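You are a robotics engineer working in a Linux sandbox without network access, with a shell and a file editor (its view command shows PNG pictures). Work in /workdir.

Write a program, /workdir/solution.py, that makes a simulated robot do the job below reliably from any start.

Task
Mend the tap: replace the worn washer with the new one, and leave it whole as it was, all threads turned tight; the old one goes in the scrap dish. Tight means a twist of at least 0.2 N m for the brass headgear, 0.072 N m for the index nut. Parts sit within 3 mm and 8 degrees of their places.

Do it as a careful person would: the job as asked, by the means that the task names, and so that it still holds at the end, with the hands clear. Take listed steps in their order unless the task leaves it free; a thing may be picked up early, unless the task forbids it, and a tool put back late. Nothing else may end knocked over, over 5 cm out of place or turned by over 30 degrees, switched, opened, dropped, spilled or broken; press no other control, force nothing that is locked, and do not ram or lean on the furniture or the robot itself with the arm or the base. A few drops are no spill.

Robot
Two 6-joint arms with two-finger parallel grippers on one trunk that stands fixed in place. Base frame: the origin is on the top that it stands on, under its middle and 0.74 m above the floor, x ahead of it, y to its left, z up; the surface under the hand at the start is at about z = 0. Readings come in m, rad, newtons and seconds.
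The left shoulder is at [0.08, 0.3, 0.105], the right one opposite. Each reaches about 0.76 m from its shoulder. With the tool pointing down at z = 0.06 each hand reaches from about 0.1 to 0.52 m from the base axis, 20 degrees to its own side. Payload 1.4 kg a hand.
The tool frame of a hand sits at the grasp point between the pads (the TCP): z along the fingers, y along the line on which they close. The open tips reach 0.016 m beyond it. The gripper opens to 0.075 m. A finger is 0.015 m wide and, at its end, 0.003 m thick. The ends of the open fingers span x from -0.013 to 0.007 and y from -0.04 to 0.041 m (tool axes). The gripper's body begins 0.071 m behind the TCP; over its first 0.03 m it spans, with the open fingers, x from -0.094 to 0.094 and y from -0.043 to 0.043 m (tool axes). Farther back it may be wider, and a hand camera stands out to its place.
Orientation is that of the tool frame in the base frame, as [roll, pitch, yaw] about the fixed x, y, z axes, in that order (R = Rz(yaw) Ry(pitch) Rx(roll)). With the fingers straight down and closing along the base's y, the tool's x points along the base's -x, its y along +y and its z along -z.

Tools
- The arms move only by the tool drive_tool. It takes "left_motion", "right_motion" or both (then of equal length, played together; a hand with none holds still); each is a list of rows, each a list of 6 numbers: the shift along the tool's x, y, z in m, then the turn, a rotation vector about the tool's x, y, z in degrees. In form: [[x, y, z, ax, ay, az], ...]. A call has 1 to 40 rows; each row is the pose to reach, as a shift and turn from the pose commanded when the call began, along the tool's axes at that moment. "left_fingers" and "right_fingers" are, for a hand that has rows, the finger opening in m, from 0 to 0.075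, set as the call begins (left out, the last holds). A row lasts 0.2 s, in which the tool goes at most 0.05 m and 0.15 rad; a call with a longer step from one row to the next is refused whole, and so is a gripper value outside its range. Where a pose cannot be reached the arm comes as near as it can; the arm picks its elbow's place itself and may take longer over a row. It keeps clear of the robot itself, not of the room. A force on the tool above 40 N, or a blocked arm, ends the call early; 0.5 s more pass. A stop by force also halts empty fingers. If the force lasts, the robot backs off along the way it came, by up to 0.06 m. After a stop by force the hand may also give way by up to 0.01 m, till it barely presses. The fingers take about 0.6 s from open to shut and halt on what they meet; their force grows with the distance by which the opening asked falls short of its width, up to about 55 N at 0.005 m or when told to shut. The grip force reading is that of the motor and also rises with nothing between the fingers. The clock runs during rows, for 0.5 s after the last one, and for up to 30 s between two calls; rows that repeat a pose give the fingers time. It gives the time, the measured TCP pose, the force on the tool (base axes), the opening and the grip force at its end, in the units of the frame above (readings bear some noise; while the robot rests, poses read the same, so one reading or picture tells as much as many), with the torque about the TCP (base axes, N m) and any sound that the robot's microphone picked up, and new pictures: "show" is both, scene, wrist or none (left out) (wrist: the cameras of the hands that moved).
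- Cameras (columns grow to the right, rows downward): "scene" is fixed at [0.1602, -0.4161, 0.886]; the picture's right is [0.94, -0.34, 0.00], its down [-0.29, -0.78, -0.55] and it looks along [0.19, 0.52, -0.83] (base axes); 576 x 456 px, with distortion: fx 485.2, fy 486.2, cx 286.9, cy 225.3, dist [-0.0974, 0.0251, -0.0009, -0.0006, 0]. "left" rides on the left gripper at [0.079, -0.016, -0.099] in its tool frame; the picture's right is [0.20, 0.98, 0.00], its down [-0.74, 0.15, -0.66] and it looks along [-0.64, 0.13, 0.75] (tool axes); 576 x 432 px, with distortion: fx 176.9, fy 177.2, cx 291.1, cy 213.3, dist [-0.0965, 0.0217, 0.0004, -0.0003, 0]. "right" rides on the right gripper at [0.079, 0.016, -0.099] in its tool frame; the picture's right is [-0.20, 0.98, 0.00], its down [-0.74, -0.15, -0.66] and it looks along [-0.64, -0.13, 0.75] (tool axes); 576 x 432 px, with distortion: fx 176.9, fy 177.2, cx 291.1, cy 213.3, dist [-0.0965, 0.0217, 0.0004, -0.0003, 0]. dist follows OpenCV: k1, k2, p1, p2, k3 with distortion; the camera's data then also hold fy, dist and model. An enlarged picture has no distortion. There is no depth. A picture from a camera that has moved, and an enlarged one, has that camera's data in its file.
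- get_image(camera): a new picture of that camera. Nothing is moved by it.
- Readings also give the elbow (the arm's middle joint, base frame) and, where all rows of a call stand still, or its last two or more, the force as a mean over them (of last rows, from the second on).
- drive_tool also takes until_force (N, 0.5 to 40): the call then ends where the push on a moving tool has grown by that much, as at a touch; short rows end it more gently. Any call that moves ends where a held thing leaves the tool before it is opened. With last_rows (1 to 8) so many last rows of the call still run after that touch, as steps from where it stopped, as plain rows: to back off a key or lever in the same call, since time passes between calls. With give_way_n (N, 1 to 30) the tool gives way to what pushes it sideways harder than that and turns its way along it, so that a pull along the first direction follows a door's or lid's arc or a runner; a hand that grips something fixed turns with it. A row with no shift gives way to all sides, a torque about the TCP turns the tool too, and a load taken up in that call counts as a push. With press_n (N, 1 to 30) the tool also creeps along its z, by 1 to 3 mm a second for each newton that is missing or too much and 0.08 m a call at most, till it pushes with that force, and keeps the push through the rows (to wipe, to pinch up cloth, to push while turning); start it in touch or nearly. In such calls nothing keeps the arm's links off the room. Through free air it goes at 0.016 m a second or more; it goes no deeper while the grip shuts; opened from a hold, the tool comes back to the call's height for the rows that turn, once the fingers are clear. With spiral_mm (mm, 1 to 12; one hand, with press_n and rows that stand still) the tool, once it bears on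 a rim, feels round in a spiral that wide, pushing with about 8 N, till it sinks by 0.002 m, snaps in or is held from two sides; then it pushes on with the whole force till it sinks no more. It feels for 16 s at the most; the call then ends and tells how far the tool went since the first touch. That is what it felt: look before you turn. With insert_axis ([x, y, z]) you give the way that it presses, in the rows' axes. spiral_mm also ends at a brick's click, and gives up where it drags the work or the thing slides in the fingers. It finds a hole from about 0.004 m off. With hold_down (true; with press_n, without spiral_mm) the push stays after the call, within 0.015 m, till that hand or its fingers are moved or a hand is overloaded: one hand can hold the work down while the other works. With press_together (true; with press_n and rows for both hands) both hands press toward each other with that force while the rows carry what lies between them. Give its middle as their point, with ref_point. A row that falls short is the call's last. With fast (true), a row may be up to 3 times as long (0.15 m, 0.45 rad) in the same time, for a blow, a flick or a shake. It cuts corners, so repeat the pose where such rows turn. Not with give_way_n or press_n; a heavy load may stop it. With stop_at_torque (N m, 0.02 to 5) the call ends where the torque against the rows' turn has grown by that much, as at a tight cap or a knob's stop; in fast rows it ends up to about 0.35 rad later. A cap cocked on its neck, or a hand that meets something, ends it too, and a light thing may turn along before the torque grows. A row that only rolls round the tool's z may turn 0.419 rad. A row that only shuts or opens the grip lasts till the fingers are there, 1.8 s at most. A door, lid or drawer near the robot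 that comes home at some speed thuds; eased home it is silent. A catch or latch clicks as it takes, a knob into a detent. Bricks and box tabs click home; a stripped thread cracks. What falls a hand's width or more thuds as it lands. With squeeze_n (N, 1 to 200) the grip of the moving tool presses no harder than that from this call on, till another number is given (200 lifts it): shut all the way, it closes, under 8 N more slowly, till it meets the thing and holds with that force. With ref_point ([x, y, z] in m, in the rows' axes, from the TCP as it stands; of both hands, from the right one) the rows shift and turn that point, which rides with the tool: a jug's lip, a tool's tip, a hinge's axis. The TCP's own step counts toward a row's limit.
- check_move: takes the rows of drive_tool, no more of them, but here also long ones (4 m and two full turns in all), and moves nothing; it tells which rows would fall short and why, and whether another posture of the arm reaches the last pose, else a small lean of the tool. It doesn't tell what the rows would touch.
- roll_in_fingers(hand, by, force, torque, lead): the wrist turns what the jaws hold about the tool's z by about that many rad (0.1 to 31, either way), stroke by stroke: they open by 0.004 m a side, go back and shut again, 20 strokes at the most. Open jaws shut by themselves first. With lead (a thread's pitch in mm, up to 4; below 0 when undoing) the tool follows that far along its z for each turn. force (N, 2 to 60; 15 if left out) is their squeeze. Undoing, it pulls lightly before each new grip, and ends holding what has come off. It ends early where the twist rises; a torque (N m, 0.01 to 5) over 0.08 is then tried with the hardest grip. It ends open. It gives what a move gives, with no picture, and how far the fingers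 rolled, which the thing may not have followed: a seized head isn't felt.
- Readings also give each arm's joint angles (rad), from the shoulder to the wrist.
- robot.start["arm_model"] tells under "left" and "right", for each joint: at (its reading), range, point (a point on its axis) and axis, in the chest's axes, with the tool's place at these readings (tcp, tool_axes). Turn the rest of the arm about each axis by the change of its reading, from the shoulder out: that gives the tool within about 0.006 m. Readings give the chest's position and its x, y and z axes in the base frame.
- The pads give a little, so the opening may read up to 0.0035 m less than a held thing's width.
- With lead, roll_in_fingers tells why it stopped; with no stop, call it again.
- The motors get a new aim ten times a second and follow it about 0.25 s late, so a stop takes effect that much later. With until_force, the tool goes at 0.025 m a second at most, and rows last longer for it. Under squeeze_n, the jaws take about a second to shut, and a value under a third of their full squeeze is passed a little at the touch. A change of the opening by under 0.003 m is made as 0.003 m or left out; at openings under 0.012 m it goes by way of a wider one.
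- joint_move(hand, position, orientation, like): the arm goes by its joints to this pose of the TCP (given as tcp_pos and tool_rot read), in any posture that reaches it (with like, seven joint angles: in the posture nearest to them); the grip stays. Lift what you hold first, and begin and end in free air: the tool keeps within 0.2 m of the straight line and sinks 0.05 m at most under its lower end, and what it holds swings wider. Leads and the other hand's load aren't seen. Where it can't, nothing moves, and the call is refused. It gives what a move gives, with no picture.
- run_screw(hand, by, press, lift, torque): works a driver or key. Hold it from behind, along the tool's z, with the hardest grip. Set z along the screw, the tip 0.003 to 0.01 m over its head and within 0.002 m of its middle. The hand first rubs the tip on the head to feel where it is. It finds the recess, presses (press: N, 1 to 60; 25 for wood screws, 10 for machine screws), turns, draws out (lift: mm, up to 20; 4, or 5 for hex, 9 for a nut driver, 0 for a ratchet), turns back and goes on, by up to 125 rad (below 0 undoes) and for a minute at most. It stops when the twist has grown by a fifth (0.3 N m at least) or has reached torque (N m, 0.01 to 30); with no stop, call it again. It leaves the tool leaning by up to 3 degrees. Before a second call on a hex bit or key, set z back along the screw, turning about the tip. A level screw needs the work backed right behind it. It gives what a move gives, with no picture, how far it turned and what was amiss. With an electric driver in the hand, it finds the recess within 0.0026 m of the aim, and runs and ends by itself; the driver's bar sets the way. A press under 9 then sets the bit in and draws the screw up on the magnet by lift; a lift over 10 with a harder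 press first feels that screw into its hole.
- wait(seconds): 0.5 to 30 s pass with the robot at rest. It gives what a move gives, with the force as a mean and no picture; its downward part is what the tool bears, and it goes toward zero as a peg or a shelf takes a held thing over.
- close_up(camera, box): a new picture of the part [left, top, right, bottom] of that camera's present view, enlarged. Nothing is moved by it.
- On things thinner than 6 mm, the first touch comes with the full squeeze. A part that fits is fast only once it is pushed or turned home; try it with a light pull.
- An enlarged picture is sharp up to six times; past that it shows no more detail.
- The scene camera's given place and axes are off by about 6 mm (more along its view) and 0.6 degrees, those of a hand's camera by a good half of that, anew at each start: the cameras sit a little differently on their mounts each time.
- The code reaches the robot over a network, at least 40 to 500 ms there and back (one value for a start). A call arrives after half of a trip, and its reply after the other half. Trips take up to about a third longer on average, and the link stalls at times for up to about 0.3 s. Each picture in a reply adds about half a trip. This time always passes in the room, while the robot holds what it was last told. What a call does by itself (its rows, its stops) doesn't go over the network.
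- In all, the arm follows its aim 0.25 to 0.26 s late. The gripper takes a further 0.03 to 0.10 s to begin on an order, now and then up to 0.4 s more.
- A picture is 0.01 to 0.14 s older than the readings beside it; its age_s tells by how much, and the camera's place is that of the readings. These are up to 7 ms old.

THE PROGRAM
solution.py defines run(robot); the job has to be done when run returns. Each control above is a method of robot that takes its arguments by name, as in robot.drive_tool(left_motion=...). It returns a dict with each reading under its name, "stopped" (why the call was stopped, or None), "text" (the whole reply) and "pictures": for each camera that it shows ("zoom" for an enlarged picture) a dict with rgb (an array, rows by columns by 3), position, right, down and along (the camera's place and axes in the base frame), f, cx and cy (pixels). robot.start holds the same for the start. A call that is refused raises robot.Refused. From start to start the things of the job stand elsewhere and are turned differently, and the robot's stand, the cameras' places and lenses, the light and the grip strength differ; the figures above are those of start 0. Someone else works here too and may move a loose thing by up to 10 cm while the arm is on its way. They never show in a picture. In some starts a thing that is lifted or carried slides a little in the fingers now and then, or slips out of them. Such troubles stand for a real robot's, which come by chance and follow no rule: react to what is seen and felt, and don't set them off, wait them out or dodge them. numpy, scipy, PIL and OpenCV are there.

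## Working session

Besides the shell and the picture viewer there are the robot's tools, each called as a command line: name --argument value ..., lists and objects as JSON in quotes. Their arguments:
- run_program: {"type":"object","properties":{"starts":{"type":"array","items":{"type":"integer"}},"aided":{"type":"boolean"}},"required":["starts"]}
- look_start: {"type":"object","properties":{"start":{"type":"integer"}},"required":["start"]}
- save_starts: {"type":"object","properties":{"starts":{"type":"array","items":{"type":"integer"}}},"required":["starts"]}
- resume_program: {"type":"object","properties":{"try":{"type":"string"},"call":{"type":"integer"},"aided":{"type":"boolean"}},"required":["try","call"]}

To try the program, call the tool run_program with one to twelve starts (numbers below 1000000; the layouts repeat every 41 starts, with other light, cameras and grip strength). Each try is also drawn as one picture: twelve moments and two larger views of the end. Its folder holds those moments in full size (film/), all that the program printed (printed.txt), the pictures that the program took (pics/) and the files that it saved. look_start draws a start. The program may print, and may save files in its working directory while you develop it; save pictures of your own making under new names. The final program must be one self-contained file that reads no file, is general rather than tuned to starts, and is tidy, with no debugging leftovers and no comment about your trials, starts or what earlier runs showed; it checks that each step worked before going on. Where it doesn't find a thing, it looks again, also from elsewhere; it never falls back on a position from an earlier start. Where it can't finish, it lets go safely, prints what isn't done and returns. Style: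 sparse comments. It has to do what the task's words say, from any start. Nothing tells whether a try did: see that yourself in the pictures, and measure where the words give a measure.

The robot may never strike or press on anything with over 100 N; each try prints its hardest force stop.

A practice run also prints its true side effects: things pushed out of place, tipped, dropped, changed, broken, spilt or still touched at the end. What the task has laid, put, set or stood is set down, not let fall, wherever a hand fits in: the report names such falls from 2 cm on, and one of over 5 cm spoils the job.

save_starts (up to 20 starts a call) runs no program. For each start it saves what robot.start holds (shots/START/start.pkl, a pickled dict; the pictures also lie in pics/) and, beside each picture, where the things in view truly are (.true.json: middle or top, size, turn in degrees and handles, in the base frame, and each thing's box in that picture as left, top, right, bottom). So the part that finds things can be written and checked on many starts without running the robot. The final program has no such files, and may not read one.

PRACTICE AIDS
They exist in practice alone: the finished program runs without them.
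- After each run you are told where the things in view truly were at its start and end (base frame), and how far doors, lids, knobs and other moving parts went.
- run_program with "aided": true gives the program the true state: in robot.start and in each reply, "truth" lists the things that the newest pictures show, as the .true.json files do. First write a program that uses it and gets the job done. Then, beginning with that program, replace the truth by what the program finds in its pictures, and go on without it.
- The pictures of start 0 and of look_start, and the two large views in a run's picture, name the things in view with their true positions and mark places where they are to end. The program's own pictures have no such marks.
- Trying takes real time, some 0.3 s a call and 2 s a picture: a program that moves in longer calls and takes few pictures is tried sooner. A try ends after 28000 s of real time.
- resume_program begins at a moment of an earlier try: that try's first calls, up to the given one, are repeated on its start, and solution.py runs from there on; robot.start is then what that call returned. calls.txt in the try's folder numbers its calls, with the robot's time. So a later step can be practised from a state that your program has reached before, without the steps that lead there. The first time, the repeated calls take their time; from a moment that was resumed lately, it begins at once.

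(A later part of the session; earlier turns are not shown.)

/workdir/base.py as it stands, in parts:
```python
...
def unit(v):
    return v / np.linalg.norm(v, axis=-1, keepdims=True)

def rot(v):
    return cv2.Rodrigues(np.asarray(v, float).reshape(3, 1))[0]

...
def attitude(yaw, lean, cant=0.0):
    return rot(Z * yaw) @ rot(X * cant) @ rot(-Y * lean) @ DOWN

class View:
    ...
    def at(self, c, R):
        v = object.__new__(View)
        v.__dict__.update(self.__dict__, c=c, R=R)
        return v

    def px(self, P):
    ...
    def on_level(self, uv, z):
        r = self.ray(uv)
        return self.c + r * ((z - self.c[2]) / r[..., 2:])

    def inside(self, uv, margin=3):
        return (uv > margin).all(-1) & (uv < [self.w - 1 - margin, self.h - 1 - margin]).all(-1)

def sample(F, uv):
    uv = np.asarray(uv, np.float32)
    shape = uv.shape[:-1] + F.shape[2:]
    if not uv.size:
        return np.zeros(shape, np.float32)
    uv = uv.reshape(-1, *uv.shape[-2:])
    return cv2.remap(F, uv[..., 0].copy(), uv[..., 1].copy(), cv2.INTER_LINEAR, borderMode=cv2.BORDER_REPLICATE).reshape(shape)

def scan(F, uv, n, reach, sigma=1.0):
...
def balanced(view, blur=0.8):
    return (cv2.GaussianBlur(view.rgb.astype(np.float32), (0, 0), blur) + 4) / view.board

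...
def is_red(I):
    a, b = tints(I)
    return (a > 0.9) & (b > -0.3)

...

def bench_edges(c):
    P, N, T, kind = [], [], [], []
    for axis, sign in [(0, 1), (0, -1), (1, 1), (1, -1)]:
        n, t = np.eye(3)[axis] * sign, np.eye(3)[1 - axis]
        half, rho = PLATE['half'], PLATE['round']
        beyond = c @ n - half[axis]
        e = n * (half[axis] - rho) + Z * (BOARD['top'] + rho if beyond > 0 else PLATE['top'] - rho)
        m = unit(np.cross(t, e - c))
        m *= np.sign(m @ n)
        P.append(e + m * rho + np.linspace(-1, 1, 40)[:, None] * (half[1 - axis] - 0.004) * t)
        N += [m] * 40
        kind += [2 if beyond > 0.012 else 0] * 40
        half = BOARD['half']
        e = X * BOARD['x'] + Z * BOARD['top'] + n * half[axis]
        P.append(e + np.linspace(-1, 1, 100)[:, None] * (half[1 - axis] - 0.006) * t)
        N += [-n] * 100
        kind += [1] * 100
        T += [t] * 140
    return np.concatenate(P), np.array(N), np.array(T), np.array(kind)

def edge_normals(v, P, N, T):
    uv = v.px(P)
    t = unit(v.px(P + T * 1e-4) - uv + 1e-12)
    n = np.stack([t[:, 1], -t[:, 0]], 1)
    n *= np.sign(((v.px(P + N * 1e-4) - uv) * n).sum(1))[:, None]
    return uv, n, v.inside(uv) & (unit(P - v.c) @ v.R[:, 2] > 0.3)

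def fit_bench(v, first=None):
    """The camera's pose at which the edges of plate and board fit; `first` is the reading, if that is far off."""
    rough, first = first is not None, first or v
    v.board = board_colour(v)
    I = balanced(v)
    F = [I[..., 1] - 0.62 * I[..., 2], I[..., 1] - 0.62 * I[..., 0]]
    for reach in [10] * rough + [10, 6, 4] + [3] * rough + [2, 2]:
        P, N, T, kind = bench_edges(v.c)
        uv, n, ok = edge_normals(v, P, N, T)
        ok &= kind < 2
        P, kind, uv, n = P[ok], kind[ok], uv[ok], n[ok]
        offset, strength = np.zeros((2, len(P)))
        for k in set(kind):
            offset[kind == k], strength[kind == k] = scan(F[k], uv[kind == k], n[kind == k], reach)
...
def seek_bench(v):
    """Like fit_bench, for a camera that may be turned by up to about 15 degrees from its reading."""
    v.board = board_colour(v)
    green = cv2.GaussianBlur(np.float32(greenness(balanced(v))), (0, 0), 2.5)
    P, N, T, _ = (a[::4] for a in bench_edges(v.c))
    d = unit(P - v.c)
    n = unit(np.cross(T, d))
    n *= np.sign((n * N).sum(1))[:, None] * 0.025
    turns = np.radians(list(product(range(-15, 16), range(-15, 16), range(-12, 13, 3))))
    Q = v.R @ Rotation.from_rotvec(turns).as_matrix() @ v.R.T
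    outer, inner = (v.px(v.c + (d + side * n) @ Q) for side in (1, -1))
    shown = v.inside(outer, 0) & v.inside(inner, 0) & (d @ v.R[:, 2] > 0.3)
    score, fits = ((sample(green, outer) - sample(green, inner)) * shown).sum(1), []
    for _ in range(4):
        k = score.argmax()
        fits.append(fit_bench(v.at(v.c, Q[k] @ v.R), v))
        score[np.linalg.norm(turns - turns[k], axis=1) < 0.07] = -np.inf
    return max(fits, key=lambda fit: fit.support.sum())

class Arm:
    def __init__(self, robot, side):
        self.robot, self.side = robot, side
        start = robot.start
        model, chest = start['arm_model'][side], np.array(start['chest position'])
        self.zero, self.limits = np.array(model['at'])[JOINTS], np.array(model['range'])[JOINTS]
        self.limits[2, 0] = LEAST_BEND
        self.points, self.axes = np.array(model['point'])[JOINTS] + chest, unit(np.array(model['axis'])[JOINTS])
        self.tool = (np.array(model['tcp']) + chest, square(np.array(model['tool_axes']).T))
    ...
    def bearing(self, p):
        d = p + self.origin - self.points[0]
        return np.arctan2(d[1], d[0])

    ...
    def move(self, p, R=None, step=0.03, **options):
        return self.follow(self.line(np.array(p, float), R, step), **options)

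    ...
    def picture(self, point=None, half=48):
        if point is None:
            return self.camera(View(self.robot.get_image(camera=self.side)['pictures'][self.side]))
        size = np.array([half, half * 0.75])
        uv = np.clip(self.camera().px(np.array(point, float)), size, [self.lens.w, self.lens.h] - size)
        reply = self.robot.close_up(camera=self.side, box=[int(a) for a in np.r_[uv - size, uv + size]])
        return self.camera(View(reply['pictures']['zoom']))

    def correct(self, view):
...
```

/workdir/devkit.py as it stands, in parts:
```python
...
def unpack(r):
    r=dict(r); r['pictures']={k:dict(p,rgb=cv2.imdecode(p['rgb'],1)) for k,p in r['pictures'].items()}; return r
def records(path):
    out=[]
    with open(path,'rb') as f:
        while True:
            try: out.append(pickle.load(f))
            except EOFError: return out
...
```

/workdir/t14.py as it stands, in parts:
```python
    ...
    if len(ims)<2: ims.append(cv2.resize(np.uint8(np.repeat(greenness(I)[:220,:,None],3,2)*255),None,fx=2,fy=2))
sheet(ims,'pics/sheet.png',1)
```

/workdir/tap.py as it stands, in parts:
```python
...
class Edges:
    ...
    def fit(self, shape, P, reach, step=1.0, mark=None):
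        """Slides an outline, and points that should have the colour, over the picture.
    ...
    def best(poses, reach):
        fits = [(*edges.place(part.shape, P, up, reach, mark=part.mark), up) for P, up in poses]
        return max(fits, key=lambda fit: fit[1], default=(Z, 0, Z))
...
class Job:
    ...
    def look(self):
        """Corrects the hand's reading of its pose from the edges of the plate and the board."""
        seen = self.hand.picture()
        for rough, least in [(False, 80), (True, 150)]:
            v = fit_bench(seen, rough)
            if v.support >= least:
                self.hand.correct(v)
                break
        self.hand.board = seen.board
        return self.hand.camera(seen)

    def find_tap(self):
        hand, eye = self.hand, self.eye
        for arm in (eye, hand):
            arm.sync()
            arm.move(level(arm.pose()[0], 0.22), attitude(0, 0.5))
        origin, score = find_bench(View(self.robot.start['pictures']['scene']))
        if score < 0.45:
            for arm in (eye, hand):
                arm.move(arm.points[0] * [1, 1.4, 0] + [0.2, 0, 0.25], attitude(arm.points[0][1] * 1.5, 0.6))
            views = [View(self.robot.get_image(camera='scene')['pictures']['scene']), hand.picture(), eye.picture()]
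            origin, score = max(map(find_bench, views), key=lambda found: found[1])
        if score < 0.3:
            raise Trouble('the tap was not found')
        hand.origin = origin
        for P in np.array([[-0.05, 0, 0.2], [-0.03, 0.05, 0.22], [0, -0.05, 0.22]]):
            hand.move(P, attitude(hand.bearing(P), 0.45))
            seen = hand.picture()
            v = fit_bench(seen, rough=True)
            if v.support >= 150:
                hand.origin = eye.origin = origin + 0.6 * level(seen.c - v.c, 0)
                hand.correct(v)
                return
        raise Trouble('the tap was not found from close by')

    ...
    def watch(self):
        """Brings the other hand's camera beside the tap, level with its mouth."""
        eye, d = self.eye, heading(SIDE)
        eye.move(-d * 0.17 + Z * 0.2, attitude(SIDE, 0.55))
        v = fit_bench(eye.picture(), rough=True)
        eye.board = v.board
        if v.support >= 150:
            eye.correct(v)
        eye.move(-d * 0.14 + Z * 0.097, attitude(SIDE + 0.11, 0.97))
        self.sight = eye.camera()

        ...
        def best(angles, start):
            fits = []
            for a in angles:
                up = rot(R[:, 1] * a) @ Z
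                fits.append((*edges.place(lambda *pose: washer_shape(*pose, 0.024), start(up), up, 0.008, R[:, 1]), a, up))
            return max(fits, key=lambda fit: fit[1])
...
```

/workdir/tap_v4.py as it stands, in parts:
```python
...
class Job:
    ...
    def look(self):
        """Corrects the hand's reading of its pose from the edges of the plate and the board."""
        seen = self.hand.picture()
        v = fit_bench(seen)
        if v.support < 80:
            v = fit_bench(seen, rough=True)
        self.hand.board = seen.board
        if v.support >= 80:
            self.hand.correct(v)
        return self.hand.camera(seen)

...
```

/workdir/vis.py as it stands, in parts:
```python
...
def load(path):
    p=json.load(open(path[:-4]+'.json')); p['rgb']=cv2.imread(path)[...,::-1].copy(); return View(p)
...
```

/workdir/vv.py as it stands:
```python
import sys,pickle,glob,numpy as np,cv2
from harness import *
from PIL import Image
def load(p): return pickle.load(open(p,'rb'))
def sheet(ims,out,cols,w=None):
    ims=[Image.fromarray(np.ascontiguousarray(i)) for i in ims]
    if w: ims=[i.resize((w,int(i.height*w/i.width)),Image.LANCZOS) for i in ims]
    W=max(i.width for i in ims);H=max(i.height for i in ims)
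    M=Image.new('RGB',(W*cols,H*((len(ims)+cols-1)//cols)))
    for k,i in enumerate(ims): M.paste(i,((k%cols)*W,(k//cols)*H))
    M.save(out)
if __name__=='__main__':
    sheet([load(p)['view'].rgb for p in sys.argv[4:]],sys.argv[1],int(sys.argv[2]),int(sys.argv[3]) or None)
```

```bash
cd /workdir && cat > t19.py <<'E'
import sys,pickle,time,glob; sys.path.insert(0,'/workdir')
from base import *
import base_v5 as B
np.set_printoptions(precision=1,suppress=True,linewidth=200)
rows=[]
for f in sorted(glob.glob('views/03*.pkl')):
    D=[]
    for d in pickle.load(open(f,'rb')):
        if d['kind']!='look': continue
        v=d['view']; a=fit_bench(v); w=B.View.__new__(B.View); w.__dict__.update(v.__dict__); b=B.fit_bench(w)
        tip=np.array([0.0,0.02,0.14])  # roughly the fingertips in the camera's axes
        e=((a.c+a.R@tip)-(b.c+b.R@tip))*1000
        D.append((np.linalg.norm(e),d['n'],a.support,a.visible,b.support,e)); rows.append((a.support.sum(),a.support.sum()/a.visible.sum(),a.support[0],a.visible[0]))
    D.sort(key=lambda x:-x[0])
    print(f,len(D),'median %.2f'%np.median([x[0] for x in D]))
    for x in D[:2]: print('    ',x[1:])
rows=np.array(rows); np.set_printoptions(precision=2); print(np.percentile(rows,[0,1,5,25,50],axis=0))
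E
python t19.py
```

```text
views/033_start42.pkl 11 median 0.10
     (100, array([ 67, 166]), array([ 73, 198]), 182, array([-0.2,  3.4, -2.2]))
     (113, array([ 59, 314]), array([120, 375]), 353, array([-0. ,  1.6, -0.2]))
views/033_start43.pkl 12 median 2.03
     (85, array([105, 124]), array([109, 201]), 140, array([-4.5, -0.1,  2.1]))
     (103, array([ 99, 106]), array([119, 208]), 159, array([-3.3, -0.2,  1.2]))
views/033_start45.pkl 10 median 0.17
     (105, array([ 75, 217]), array([120, 245]), 265, array([ 0.3,  1. , -0.3]))
     (135, array([ 45, 217]), array([ 80, 240]), 220, array([ 0.3, -0.4,  0.7]))
views/033_start46.pkl 23 median 0.42
     (129, array([ 41, 147]), array([ 58, 176]), 147, array([-2.1, -0.4,  1.3]))
     (213, array([ 89, 178]), array([120, 227]), 190, array([ 0.3,  1.3, -0.8]))
views/034_start44.pkl 18 median 0.66
     (107, array([ 44, 149]), array([ 66, 176]), 148, array([-1.3, -1.1,  2. ]))
     (101, array([ 14, 142]), array([ 56, 170]), 145, array([-0.8, -1.2,  1.6]))
views/034_start47.pkl 20 median 1.95
     (129, array([ 66, 145]), array([120, 221]), 148, array([-1. ,  3.1, -1.5]))
     (192, array([ 63, 154]), array([120, 247]), 207, array([-0.3,  3.2, -0.3]))
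views/034_start48.pkl 20 median 0.53
     (104, array([ 67, 154]), array([ 80, 215]), 152, array([ 0.4,  1.6, -1. ]))
     (114, array([ 33, 156]), array([ 51, 170]), 157, array([-1.4,  0.5,  0.2]))
views/034_start50.pkl 19 median 0.10
     (101, array([ 13, 121]), array([ 37, 165]), 117, array([ 1. , -0.2, -0.1]))
     (81, array([102, 172]), array([119, 210]), 241, array([-0.3,  0.7, -0.2]))
views/036_start42.pkl 44 median 0.06
     (292, array([25, 87]), array([ 69, 197]), 4, array([ 2. ,  7. , 30.7]))
     (222, array([ 49, 175]), array([ 65, 184]), 179, array([-0.3,  2.6, -1.6]))
[[  0.     0.     0.     0.  ]
 [  0.     0.     0.     0.  ]
 [ 42.6    0.3    0.     7.4 ]
 [184.     0.67  36.    58.  ]
 [232.     0.74  72.   115.  ]]
```

```bash
cd /workdir && cat > t20.py <<'E'
import sys,pickle,time,glob; sys.path.insert(0,'/workdir')
from base import *
from vv import sheet
import base_v5 as B
ims=[]
for f,n in [a.split(':') for a in sys.argv[1:]]:
    d=[d for d in pickle.load(open(f'views/{f}.pkl','rb')) if d['kind']=='look' and d['n']==int(n)][0]
    v=d['view']; a=fit_bench(v); w=B.View.__new__(B.View); w.__dict__.update(v.__dict__); b=B.fit_bench(w)
    P,N,T,kind=bench_edges(a.c); uv,nn,ok=edge_normals(a,P,N,T)
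    lo=np.maximum(uv[ok&(kind!=1)].min(0)-25,0).astype(int); hi=(uv[ok&(kind!=1)].max(0)+25).astype(int)
    k=1100/(hi-lo)[0]
    im=cv2.resize(v.rgb[lo[1]:hi[1],lo[0]:hi[0]],None,fx=k,fy=k,interpolation=cv2.INTER_CUBIC)
    for w,c in [(b,(255,0,255)),(a,(255,255,0))]:
        P,N,T,kind=bench_edges(w.c); uv,nn,ok=edge_normals(w,P,N,T)
        for p,kk in zip((uv[ok]-lo+0.5)*k-0.5,kind[ok]): cv2.circle(im,(int(p[0]),int(p[1])),2 if kk<2 else 1,c,-1)
    ims.append(im); print(a.c*1000,b.c*1000)
sheet(ims,'pics/sheet.png',1)
E
python t20.py 033_start43:85 034_start47:129
```

```text
[-64.38  47.7  261.88] [-58.77  48.01 262.19]
[-111.86   84.85  257.56] [-110.21   80.66  260.  ]
```

View /workdir/pics/sheet.png

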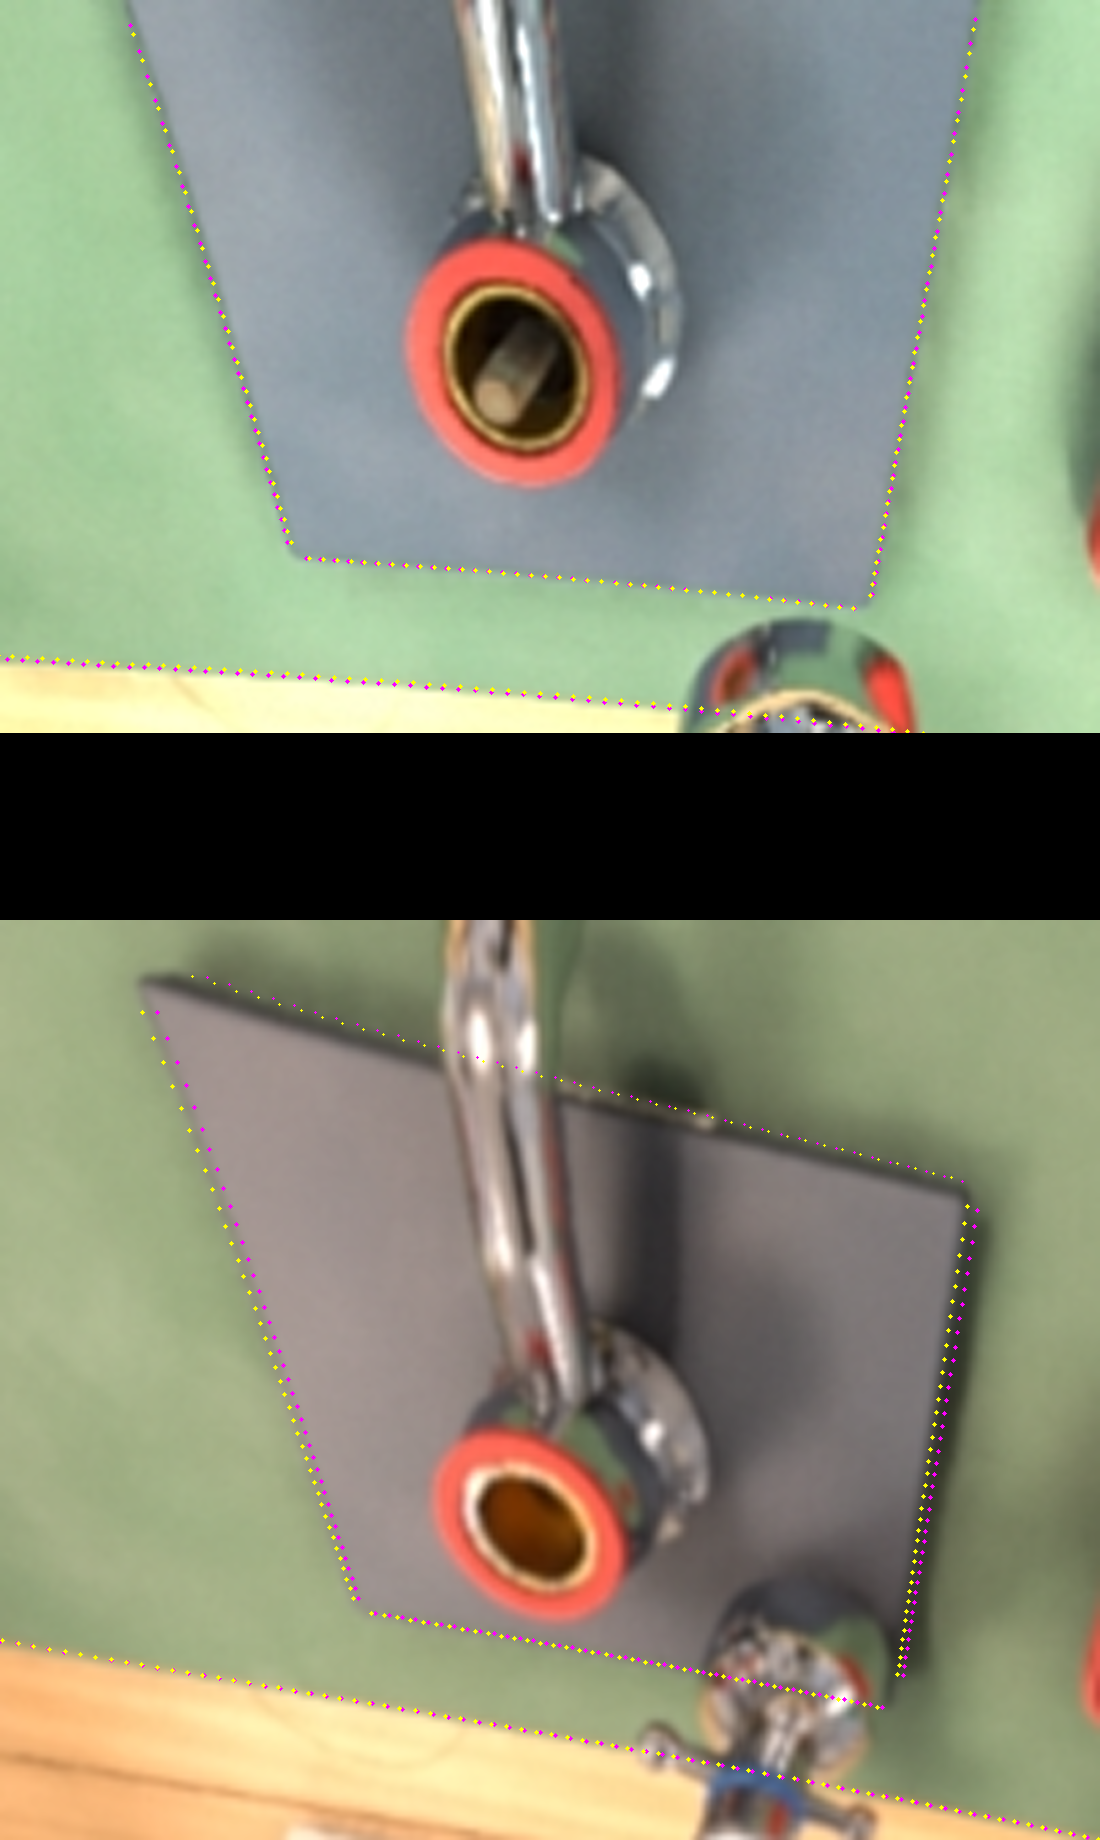

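```bash
cd /workdir && for r in 034_start49 034_start51 034_start52 034_start53 034_start55 034_start56 034_start57; do [ -f views/$r.pkl ] || echo missing $r; done; cat > t21.py <<'E'
"""all hand views with the seal in sight, from the logs, posed by the old fit; for accuracy checks"""
import sys,os,glob,pickle; sys.path.insert(0,'/workdir')
from devkit import *
import base_v5 as B, base
out=[]
for run in sorted(glob.glob('runs/03[0148]_start*/log.pkl')):
    R=records(run); T={}
    for n,k,r in R[:12]:
        for t in r.get('truth') or []: T[t['name']]=t
    if 'index nut' not in T: continue
    o=np.r_[T['index nut']['centre'][:2],0]; m=0
    for i,(n,k,r) in enumerate(R[:230]):
        if n=='get_image' and k['camera']=='left' and i>70 and m<8:
            p=unpack(r)['pictures']['left']; p=dict(p,position=np.array(p['position'])-o)
            v=base.seek_bench(base.View(p))
            if v.support.sum()<120: continue
            out.append((run.split('/')[1],i,v)); m+=1
pickle.dump(out,open('views/seal.pkl','wb')); print(len(out))
E
python t21.py
cat > t22.py <<'E'
import sys,pickle; sys.path.insert(0,'/workdir')
from base import *
import base_v5 as B, base
np.set_printoptions(precision=2,suppress=True,linewidth=200)
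def seal(v):
    """where the seal's middle shows on its own level, mm"""
    I=balanced(v,0.5); a=np.linspace(0,2*np.pi,48,endpoint=False)[:,None]; d=np.cos(a)*X+np.sin(a)*Y
    c=np.zeros(3)
    for reach in (5,3,2):
        near=(d@unit(v.c*[1,1,0])>0)[:,None]*(np.hypot(*v.c[:2])>0.02)
        P=c+d*0.01825+Z*np.where(near,0.068,0.071); uv=v.px(P); n=unit(v.px(P+d*1e-4)-uv)
        if not v.inside(uv,8).all(): return None
        F=np.float32(-(I[...,0]-I[...,1])); off,s=scan(F,uv,n,reach)
        e=uv+n*off[:,None]; ok=is_red(sample(I,(e-n*2)[None])[0])&(s>0.05)
        if ok.sum()<34: return None
        r=((v.on_level(e,P[:,2:])-P)*d).sum(1)[ok]
        x=np.linalg.lstsq(np.c_[d[ok,:2],np.ones(ok.sum())],r,rcond=None)[0]; c[:2]+=x[:2]
    return c[:2]*1000
def old(v):
    w=B.View.__new__(B.View); w.__dict__.update(v.__dict__); return B.fit_bench(w,False)
def test(fit,name):
    rng=np.random.default_rng(0); E=[]
    for run,i,v in V:
        u=v.at(v.c+rng.normal(0,0.0015,3),rot(rng.normal(0,0.006,3))@v.R); o=fit(u); o.board=v.board; e=seal(o)
        E.append([np.nan]*2 if e is None else e)
    E=np.array(E); n=np.linalg.norm(E,axis=1)
    print(name,np.isfinite(n).sum(),'mean',np.nanmean(E,0),'sd',np.nanstd(E,0),'pct',np.nanpercentile(n,[50,90,97,100])); return E
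V=pickle.load(open('views/seal.pkl','rb'))
if __name__=='__main__':
    a=test(old,'old'); b=test(fit_bench,'new')
    for k in np.argsort(-np.nan_to_num(np.linalg.norm(b,axis=1)))[:8]: print(V[k][:2],a[k],b[k],V[k][2].c*1000)
E
python t22.py
```

```text
missing 034_start49
missing 034_start51
missing 034_start52
missing 034_start53
missing 034_start55
missing 034_start56
missing 034_start57
166
old 101 mean [ 0.11 -0.26] sd [0.52 0.71] pct [0.68 1.37 1.9  2.99]
new 101 mean [ 0.12 -0.08] sd [0.56 0.5 ] pct [0.59 1.1  1.65 1.84]
('034_start54', 141) [-1.6  -0.13] [-1.84 -0.04] [-108.24   23.12  207.32]
('034_start47', 132) [0.74 0.5 ] [1.77 0.08] [-163.21  -93.96  257.23]
('034_start54', 95) [-1.56  0.04] [-1.75  0.08] [-107.21   17.22  178.53]
('038_start59', 136) [-0.6  -2.16] [ 0.05 -1.65] [-99.08 152.34 218.18]
('034_start49', 102) [0.58 2.22] [-0.08 -1.5 ] [-100.3   163.33  214.24]
('034_start51', 107) [ 0.57 -1.4 ] [ 0.55 -1.39] [-100.43  148.94  221.79]
('031_start18', 108) [0.08 0.06] [ 0.2  -1.44] [-107.78  148.75  221.6 ]
('034_start53', 106) [1.13 0.68] [1.13 0.67] [-116.17  -50.22  237.19]
```

```bash
cd /workdir && cat > t23.py <<'E'
from t22 import *
src=open('base.py').read()
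a=src.index('def bench_edges'); b=src.index('class Arm')
for name,reps in [('same',[]),('b0',[("beyond > 0.012","beyond > 0.0")]),('b5',[("beyond > 0.012","beyond > 0.005")]),('bm5',[("beyond > 0.012","beyond > -0.005")]),
   ('top',[("if beyond > 0 else","if beyond > 0.012 else")]),
   ('thr.1',[("> 0.15\n","> 0.1\n")]),('thr.18',[("> 0.15\n","> 0.18\n")]),
   ('rgb', [("I[..., 1] - 0.62 * I[..., 2]","I[..., 1] - 0.79 * I[..., 2]")]),
   ('rgb2', [("I[..., 1] - 0.62 * I[..., 2]","I[..., 1] - 0.7 * I[..., 2]")]),
   ('rgb3', [("I[..., 1] - 0.62 * I[..., 0]","I[..., 1] - 0.7 * I[..., 0]")]),
   ]:
    code=src[a:b]
    for x,y in reps: assert x in code,x; code=code.replace(x,y)
    g=dict(base.__dict__); exec(code,g); test(g['fit_bench'],name)
E
python t23.py
```

```text
same 101 mean [ 0.12 -0.08] sd [0.56 0.5 ] pct [0.59 1.1  1.65 1.84]
b0 101 mean [ 0.13 -0.06] sd [0.55 0.5 ] pct [0.59 1.1  1.65 1.84]
b5 101 mean [ 0.13 -0.07] sd [0.56 0.5 ] pct [0.59 1.1  1.65 1.84]
bm5 101 mean [ 0.13 -0.06] sd [0.56 0.5 ] pct [0.59 1.14 1.65 1.84]
top 101 mean [ 0.13 -0.08] sd [0.56 0.5 ] pct [0.59 1.1  1.65 1.84]
thr.1 101 mean [ 0.12 -0.08] sd [0.55 0.5 ] pct [0.57 1.11 1.59 1.85]
thr.18 101 mean [ 0.13 -0.08] sd [0.56 0.5 ] pct [0.59 1.14 1.65 1.86]
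rgb 101 mean [ 0.2  -0.27] sd [0.49 0.47] pct [0.55 1.11 1.74 2.01]
rgb2 101 mean [ 0.16 -0.2 ] sd [0.51 0.46] pct [0.54 1.08 1.62 1.85]
rgb3 101 mean [ 0.1  -0.07] sd [0.43 0.48] pct [0.47 0.99 1.51 1.6 ]
```

```bash
cd /workdir && sed -i 's/2 if beyond > 0.012 else 0/2 if beyond > 0 else 0/' base.py && cat > t23.py <<'E'
from t22 import *
src=open('base.py').read()
a=src.index('def bench_edges'); b=src.index('class Arm')
for kb,kr in [(0.62,0.7),(0.62,0.76),(0.62,0.82),(0.62,0.9),(0.7,0.7),(0.7,0.8),(0.55,0.76)]:
    code=src[a:b].replace("I[..., 1] - 0.62 * I[..., 2]",f"I[..., 1] - {kb} * I[..., 2]").replace("I[..., 1] - 0.62 * I[..., 0]",f"I[..., 1] - {kr} * I[..., 0]")
    g=dict(base.__dict__); exec(code,g); S=[]
    def f(v):
        o=g['fit_bench'](v); S.append(o.support); return o
    test(f,f'{kb} {kr}'); print('    support',np.mean(S,0),np.percentile(np.sum(S,1),[0,5]))
E
python t23.py
```

```text
0.62 0.7 101 mean [ 0.1  -0.05] sd [0.43 0.48] pct [0.47 0.99 1.51 1.6 ]
    support [ 61.52 169.09] [124. 152.]
0.62 0.76 101 mean [ 0.09 -0.05] sd [0.4  0.47] pct [0.43 0.96 1.39 1.61]
    support [ 61.56 170.93] [124.   154.25]
0.62 0.82 101 mean [ 0.07 -0.05] sd [0.38 0.47] pct [0.43 0.95 1.37 1.62]
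    support [ 61.56 171.53] [124. 155.]
0.62 0.9 101 mean [ 0.06 -0.05] sd [0.37 0.46] pct [0.41 0.95 1.37 1.65]
    support [ 61.6  171.89] [124. 155.]
0.7 0.7 101 mean [ 0.13 -0.18] sd [0.38 0.45] pct [0.44 0.92 1.61 1.77]
    support [ 63.89 169.06] [124. 152.]
0.7 0.8 101 mean [ 0.1  -0.17] sd [0.34 0.44] pct [0.39 0.9  1.5  1.77]
    support [ 63.83 171.38] [124. 155.]
0.55 0.76 101 mean [0.07 0.03] sd [0.45 0.67] pct [0.48 1.27 1.45 3.86]
    support [ 58.48 170.91] [124.   154.25]
```

```bash
cd /workdir && sed -i 's/F = \[I\[..., 1\] - 0.62 \* I\[..., 2\], I\[..., 1\] - 0.62 \* I\[..., 0\]\]/F = [I[..., 1] - 0.66 * I[..., 2], I[..., 1] - 0.82 * I[..., 0]]/' base.py && grep -n "0.66" base.py && cat > t24.py <<'E'
import sys,pickle; sys.path.insert(0,'/workdir')
from base import *
from multiprocessing import Pool
cv2.setNumThreads(1)
np.set_printoptions(precision=2,suppress=True,linewidth=200)
F=[(st+cam,View(p)) for st,cam,i,p in pickle.load(open('views/first.pkl','rb'))]+[(r+str(i),v) for r,i,v in pickle.load(open('views/seal.pkl','rb'))[::2]]
def one(k):
    name,v=F[k]; t=seek_bench(v); rng=np.random.default_rng(k); out=[]
    for ang,pos in [(8,0.015),(13,0.03),(25,0.06)]:
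        u=t.at(t.c+unit(rng.normal(size=3))*pos,rot(unit(rng.normal(size=3))*np.radians(ang))@t.R); o=seek_bench(u)
        out.append([ang,np.linalg.norm(o.c-t.c)*1000,*o.support,*o.visible,k])
    return out
if __name__=='__main__':
    R=np.array(sum(Pool(4).map(one,range(len(F))),[]))
    for a in (8,13,25):
        r=R[R[:,0]==a]; good=r[:,1]<5
        print(a,'right',good.mean())
        for nm,m in [('right',good),('wrong',r[:,1]>10)]:
            if m.any(): print('  ',nm,m.sum(),'sum',np.percentile(r[m,2]+r[m,3],[0,5,50,90,100]),'share',np.percentile((r[m,2]+r[m,3])/np.maximum(r[m,4]+r[m,5],1),[0,5,50,90,100]),'plate',np.percentile(r[m,2],[0,5,50,90,100]))
    w=R[R[:,1]>10]; print(w[np.argsort(-w[:,2]-w[:,3])][:14])
E
nproc; time python t24.py
```

```text
195:    F = [I[..., 1] - 0.66 * I[..., 2], I[..., 1] - 0.82 * I[..., 0]]
2
8 right 0.9698795180722891
   right 161 sum [152. 194. 280. 328. 368.] share [0.58 0.72 0.82 0.91 1.  ] plate [  1.  37.  66. 102. 112.]
   wrong 1 sum [160. 160. 160. 160. 160.] share [0.9 0.9 0.9 0.9 0.9] plate [27. 27. 27. 27. 27.]
13 right 0.9759036144578314
   right 162 sum [152.   192.05 279.   328.   369.  ] share [0.58 0.72 0.82 0.91 1.  ] plate [  1.   36.   66.  101.9 112. ]
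   wrong 4 sum [113.   118.25 148.5  165.8  173.  ] share [0.91 0.91 0.95 0.99 0.99] plate [ 9.  12.3 31.  31.7 32. ]
25 right 0.5301204819277109
   right 88 sum [155.  204.7 287.5 329.2 369. ] share [0.51 0.72 0.82 0.91 0.94] plate [ 38.   44.7  67.  103.  112. ]
   wrong 78 sum [ 30.   37.7  98.5 180.5 198. ] share [0.08 0.14 0.31 0.71 0.97] plate [ 0.  0. 10. 30. 40.]
[[ 25.    79.24  11.   187.    80.   209.   124.  ]
 [ 25.    78.58  12.   186.    80.   205.    88.  ]
 [ 25.    97.41  30.   167.    68.   175.   157.  ]
 [ 25.    37.12  25.   167.    80.   380.    34.  ]
 [ 25.    56.86  19.   170.   120.   286.   150.  ]
 [ 25.    88.68  10.   177.   113.   210.   104.  ]
 [ 25.    18.97  18.   167.    58.   179.   108.  ]
 [ 25.    72.25   2.   182.    80.   217.   140.  ]
 [ 25.   135.56  30.   149.    80.   391.    36.  ]
 [ 25.   144.77  30.   148.    80.   340.    80.  ]
 [ 13.    14.46  31.   142.    42.   149.   157.  ]
 [ 25.   121.6   30.   141.    80.   326.    52.  ]
 [ 25.    41.49  16.   152.    56.   163.   128.  ]
 [ 25.   116.64  30.   137.    80.   315.    44.  ]]
real	2m34.014s
user	4m45.522s
sys	0m16.725s
```

```bash
cd /workdir && python - <<'E'
s=open('base.py').read()
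s=s.replace('''    return max(fits, key=lambda fit: fit.support.sum())
''','''    best = max(fits, key=lambda fit: fit.support.sum())
    return best if best.support.sum() >= 130 and (best.support >= 0.4 * best.visible).all() else None
''')
open('base.py','w').write(s)
s=open('tap.py').read()
s=s.replace('''        for rough, least in [(False, 80), (True, 150)]:
            v = fit_bench(seen, rough)
            if v.support >= least:
                self.hand.correct(v)
                break
''','''        v = fit_bench(seen)
        v = v if v.support.sum() >= 100 else seek_bench(seen)
        if v:
            self.hand.correct(v)
''')
s=s.replace('''        for P in np.array([[-0.05, 0, 0.2], [-0.03, 0.05, 0.22], [0, -0.05, 0.22]]):
            hand.move(P, attitude(hand.bearing(P), 0.45))
            seen = hand.picture()
            v = fit_bench(seen, rough=True)
            if v.support >= 150:
''','''        for P in np.array([[-0.05, 0, 0.2], [-0.08, 0.05, 0.22], [-0.08, -0.06, 0.2], [-0.11, 0, 0.18], [0, 0, 0.22]]):
            hand.move(P, attitude(hand.bearing(P), 0.45))
            seen = hand.picture()
            v = seek_bench(seen)
            if v:
''')
s=s.replace('''        v = fit_bench(eye.picture(), rough=True)
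        eye.board = v.board
        if v.support >= 150:
            eye.correct(v)
''','''        seen = eye.picture()
        v, eye.board = seek_bench(seen), seen.board
        if v:
            eye.correct(v)
''')
open('tap.py','w').write(s)
E
cat > t16.py <<'E'
import sys,pickle,time; sys.path.insert(0,'/workdir')
from base import *
for st,cam,i,p in pickle.load(open('views/first.pkl','rb')):
    o=seek_bench(View(p))
    if o is None or (o.support/o.visible).min()<0.55: print(st,cam,i,o and (o.support,o.visible))
E
python t16.py; sed -n 1,200p runs/038_start84/dev.txt | cut -c1-210 | tail -50; cat runs/038_start84/plan.json
```

```text
83 left 8 (array([ 61, 154]), array([115, 210]))
54 left 6 (array([ 94, 113]), array([120, 236]))
118 confirm worn washer None 0.007 worn [ -9 105  16] y167 t100
118 spot worn washer None 0.007 worn [ -9 105  16] y167 t100
118 == worn_scrapped False t 0
120 look p [ -2.8  79.2 166.5] yaw -3 tilt 15.4 side 0.2 gap 26.1 Tz 0.00
126 look p [ 50.6 199.2 165.5] yaw -18 tilt 14.8 side -0.2 gap 26.1 Tz 0.02
127 confirm worn washer None 0.024 worn [ -9 105  16] y167 t100
127 spot worn washer None 0.024 worn [ -9 105  16] y167 t100
129 == stand_back None t 279
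131 look p [  0.4 -99.  162.7] yaw -32 tilt 14.8 side 0.2 gap 26.1 Tz -0.03
134 look p [ -3.6  87.8 165.9] yaw -35 tilt 14.9 side -0.2 gap 26.1 Tz 0.04
135 confirm worn washer [-7.3 85.4 22.7] up [ -3.  95. -32.] 0.188 worn [ -9 105  16] y167 t100
135 spot worn washer [-7.3 85.4 22.7] up [ -3.  95. -32.] 0.188 worn [ -9 105  16] y167 t100
135 == stand_back None t 0
135 stance [ -8.3 114.3  13.1] 87.99491687403726
139 look p [ -4.3 115.2  29.3] yaw 92 tilt -14.1 side -2.7 gap 26.1 Tz -0.02
140 confirm worn washer [-7.5 86.1 21. ] up [-10.  97. -24.] 0.167 worn [ -9 105  16] y167 t100
156 reach [ -8.5 114.3   8.7] p [-0.9 59.8 34.7] yaw 94 tilt -42.5 side 9.7 gap 26.1 Tz 0.01
157 grip False p [-0.3 60.7 33. ] yaw 94 tilt -41.9 side 9.4 gap 0.0 Tz -0.02 35.4
158 take_lying p [-0.3 60.8 34.1] yaw 94 tilt -41.9 side 9.3 gap 26.1 Tz -0.01
158 == fetch None t 330
161 look p [ -7.   85.  164.2] yaw -1 tilt 15.6 side -0.5 gap 26.1 Tz 0.03
166 == stand_back None t 0
168 look p [  11.4 -201.1  163.8] yaw -7 tilt 18.3 side -1.7 gap 26.1 Tz 0.00
169 confirm worn washer None 0.144 worn [-4 96 16] y149 t100
169 spot worn washer None 0.144 worn [-4 96 16] y149 t100
169 == stand_back None t 0
171 look p [   2.7 -101.3  165.1] yaw -31 tilt 15.2 side -0.4 gap 26.1 Tz 0.01
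176 spot worn washer None 0.1 worn [-4 96 16] y149 t100
178 look p [  4.4 102.  168.1] yaw 2 tilt 15.7 side 0.1 gap 26.1 Tz 0.00
183 spot worn washer None 0.152 worn [-4 96 16] y149 t100
183 == stand_back None t 0
185 look p [ -88.  -165.7  164.9] yaw -49 tilt 14.1 side -0.2 gap 26.1 Tz 0.01
189 == stand_back None t 0
191 look p [   5.1 -199.2  167. ] yaw -76 tilt 19.2 side 2.6 gap 26.1 Tz 0.01
192 confirm worn washer None 0.15 worn(old) [-4 96 16] y149 t100
192 spot worn washer None 0.15 worn(old) [-4 96 16] y149 t100
194 look p [-49.9 194.2 168.4] yaw 20 tilt 16.1 side -0.7 gap 26.1 Tz 0.01
199 spot worn washer None 0.017 worn [-4 96 16] y149 t100
199 == stand_back None t 0
201 look p [  34.6 -198.   163.6] yaw -39 tilt 21.2 side 0.6 gap 26.1 Tz 0.06
206 spot worn washer None 0.047 worn(old) [-4 96 16] y149 t100
206 == stand_back None t 0
208 look p [-98.8  20.  176.4] yaw -19 tilt 16.5 side 0.4 gap 26.1 Tz -0.01
213 look p [ 50.1 201.2 162.3] yaw -18 tilt 15.0 side -0.0 gap 26.1 Tz -0.03
214 confirm worn washer None 0.045 worn [-4 96 16] y149 t100
214 spot worn washer None 0.045 worn [-4 96 16] y149 t100
216 look p [ 70.5  -6.7 164.4] yaw -13 tilt 15.5 side -0.1 gap 26.1 Tz 0.00
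221 spot worn washer None 0.09 worn [-4 96 16] y149 t100
223 == stand_back None t 411
223 END headgear [111  16  27] y65 t104 | handle [126   3  22] y64 t104 | nut [140  -8  18] y64 t104 | new [  64 -203   29] y-88 t0 | worn [-4 96 16] y149 t100 | seal [-1  0 69] y-90 t0 | dish [ -5 167  20] y-7
[["remove_washer", 0.14], ["fit_washer", 0.05]]
```

View /workdir/runs/038_start84/film.png

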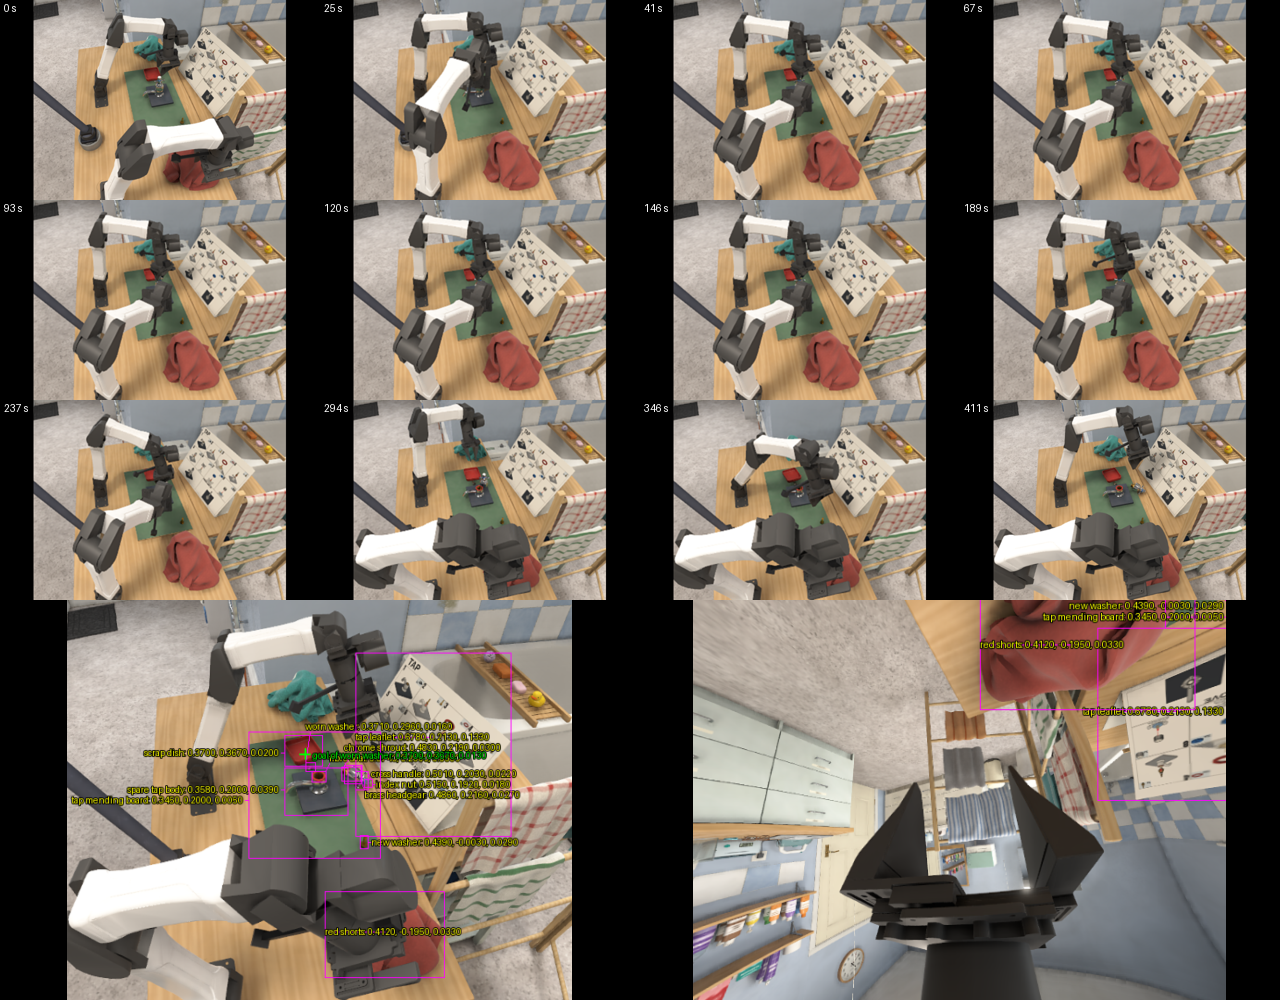

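```bash
cd /workdir && python - <<'E'
from devkit import *
np.set_printoptions(precision=3)
R=records('runs/038_start84/log.pkl')
for i in range(136,158):
    n,k,r=R[i]
    if n=='drive_tool': print(i,len(k['left_motion']),np.round(np.array(k['left_motion'][0])*[1e3,1e3,1e3,1,1,1],1),np.round(np.array(r['left_tcp_pos'])*1000),np.array(r['left_joint angles'])[[0,1,3,4,5,6]],np.round(r['left_contact_force']),r['stopped'])
    else: print(i,n)
E
```

```text
136 25 [ 2.4 -1.4  2.   1.8  0.9 -7.7] [370. 318. 179.] [-0.333  0.166  1.501  1.48   1.299  1.271] [0. 0. 0.] None
137 8 [-12.4   0.1  38.8  -2.5  -1.   -1. ] [368. 319.  65.] [-0.33   0.257  1.848  1.121  1.321  1.285] [ 0. -0. -0.] None
138 6 [ 1.5 -5.1  7.2  3.6  0.3  0.2] [372. 318.  44.] [-0.33   0.253  1.937  0.984  1.312  1.285] [ 0. -0.  1.] None
139 get_image
140 close_up
141 3 [-3.1 -2.4  8.4 -0.5  0.6 -0.4] [372. 319.  44.] [-0.332  0.253  1.937  0.984  1.311  1.285] [ 0.  0. -0.] None
142 3 [-4.8 -4.5 10.3 -0.1  0.1 -0.2] [372. 320.  44.] [-0.333  0.253  1.936  0.984  1.311  1.285] [ 0. -1.  0.] None
143 3 [-4.9 -4.7 11.  -0.1  0.  -0.1] [372. 319.  44.] [-0.332  0.253  1.936  0.984  1.311  1.285] [-0. -0.  0.] None
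144 3 [-4.1 -5.  12.1 -0.2  0.1  0. ] [372. 318.  44.] [-0.332  0.255  1.936  0.984  1.309  1.285] [-2. -1.  0.] None
145 3 [-4.9 -5.4 12.8 -0.2  0.2 -0.1] [372. 319.  44.] [-0.332  0.255  1.936  0.983  1.307  1.285] [-0. -1.  0.] None
146 8 [-2.   2.8 10.5 -2.   0.7 -0.6] [372. 311.  41.] [-0.332  0.288  1.927  0.998  1.26   1.285] [-2. -1.  6.] None
147 3 [-12.3  -4.2  13.6  -0.7   3.3  -3.2] [372. 307.  42.] [-0.337  0.309  1.918  1.016  1.222  1.276] [2. 1. 0.] None
148 3 [-25.9   0.6  26.5  -3.    3.7  -5.1] [371. 303.  40.] [-0.342  0.335  1.909  1.031  1.185  1.269] [ 3.  2. -1.] None
149 3 [-33.8  -0.6  24.6  -2.2   3.6  -6.2] [371. 299.  40.] [-0.347  0.36   1.901  1.051  1.145  1.26 ] [ 2.  1. -1.] None
150 5 [-20.3  -2.   10.   -0.7   1.9  -3.6] [371. 295.  39.] [-0.349  0.384  1.892  1.066  1.112  1.255] [ 2.  1. -0.] None
151 5 [-23.9  -3.    8.1  -0.2   1.8  -4.1] [372. 291.  39.] [-0.353  0.408  1.883  1.075  1.07   1.246] [2. 2. 1.] None
152 5 [-23.6   4.2   5.3  -1.8   2.9  -5.8] [373. 287.  40.] [-0.354  0.431  1.871  1.094  1.035  1.246] [4. 2. 1.] None
153 5 [-26.8   4.6   3.3  -1.8   3.   -6.8] [376. 283.  41.] [-0.354  0.461  1.854  1.119  0.995  1.255] [4. 1. 1.] None
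154 6 [-20.3   2.6   1.   -1.3   2.3  -5.5] [377. 278.  43.] [-0.349  0.483  1.838  1.15   0.962  1.271] [ 3.  1. -0.] None
155 7 [-23.2   2.6  -0.2  -1.4   2.5  -6.3] [377. 273.  46.] [-0.347  0.506  1.826  1.178  0.93   1.258] [ 4.  2. -1.] None
156 7 [-26.2   2.   -1.5  -1.3   2.8  -6.4] [377. 271.  47.] [-0.349  0.529  1.813  1.204  0.901  1.243] [ 2.  2. -1.] None
157 4 [0. 0. 0. 0. 0. 0.] [377. 271.  45.] [-0.349  0.527  1.815  1.194  0.908  1.246] [ 3.  2. -1.] None
```

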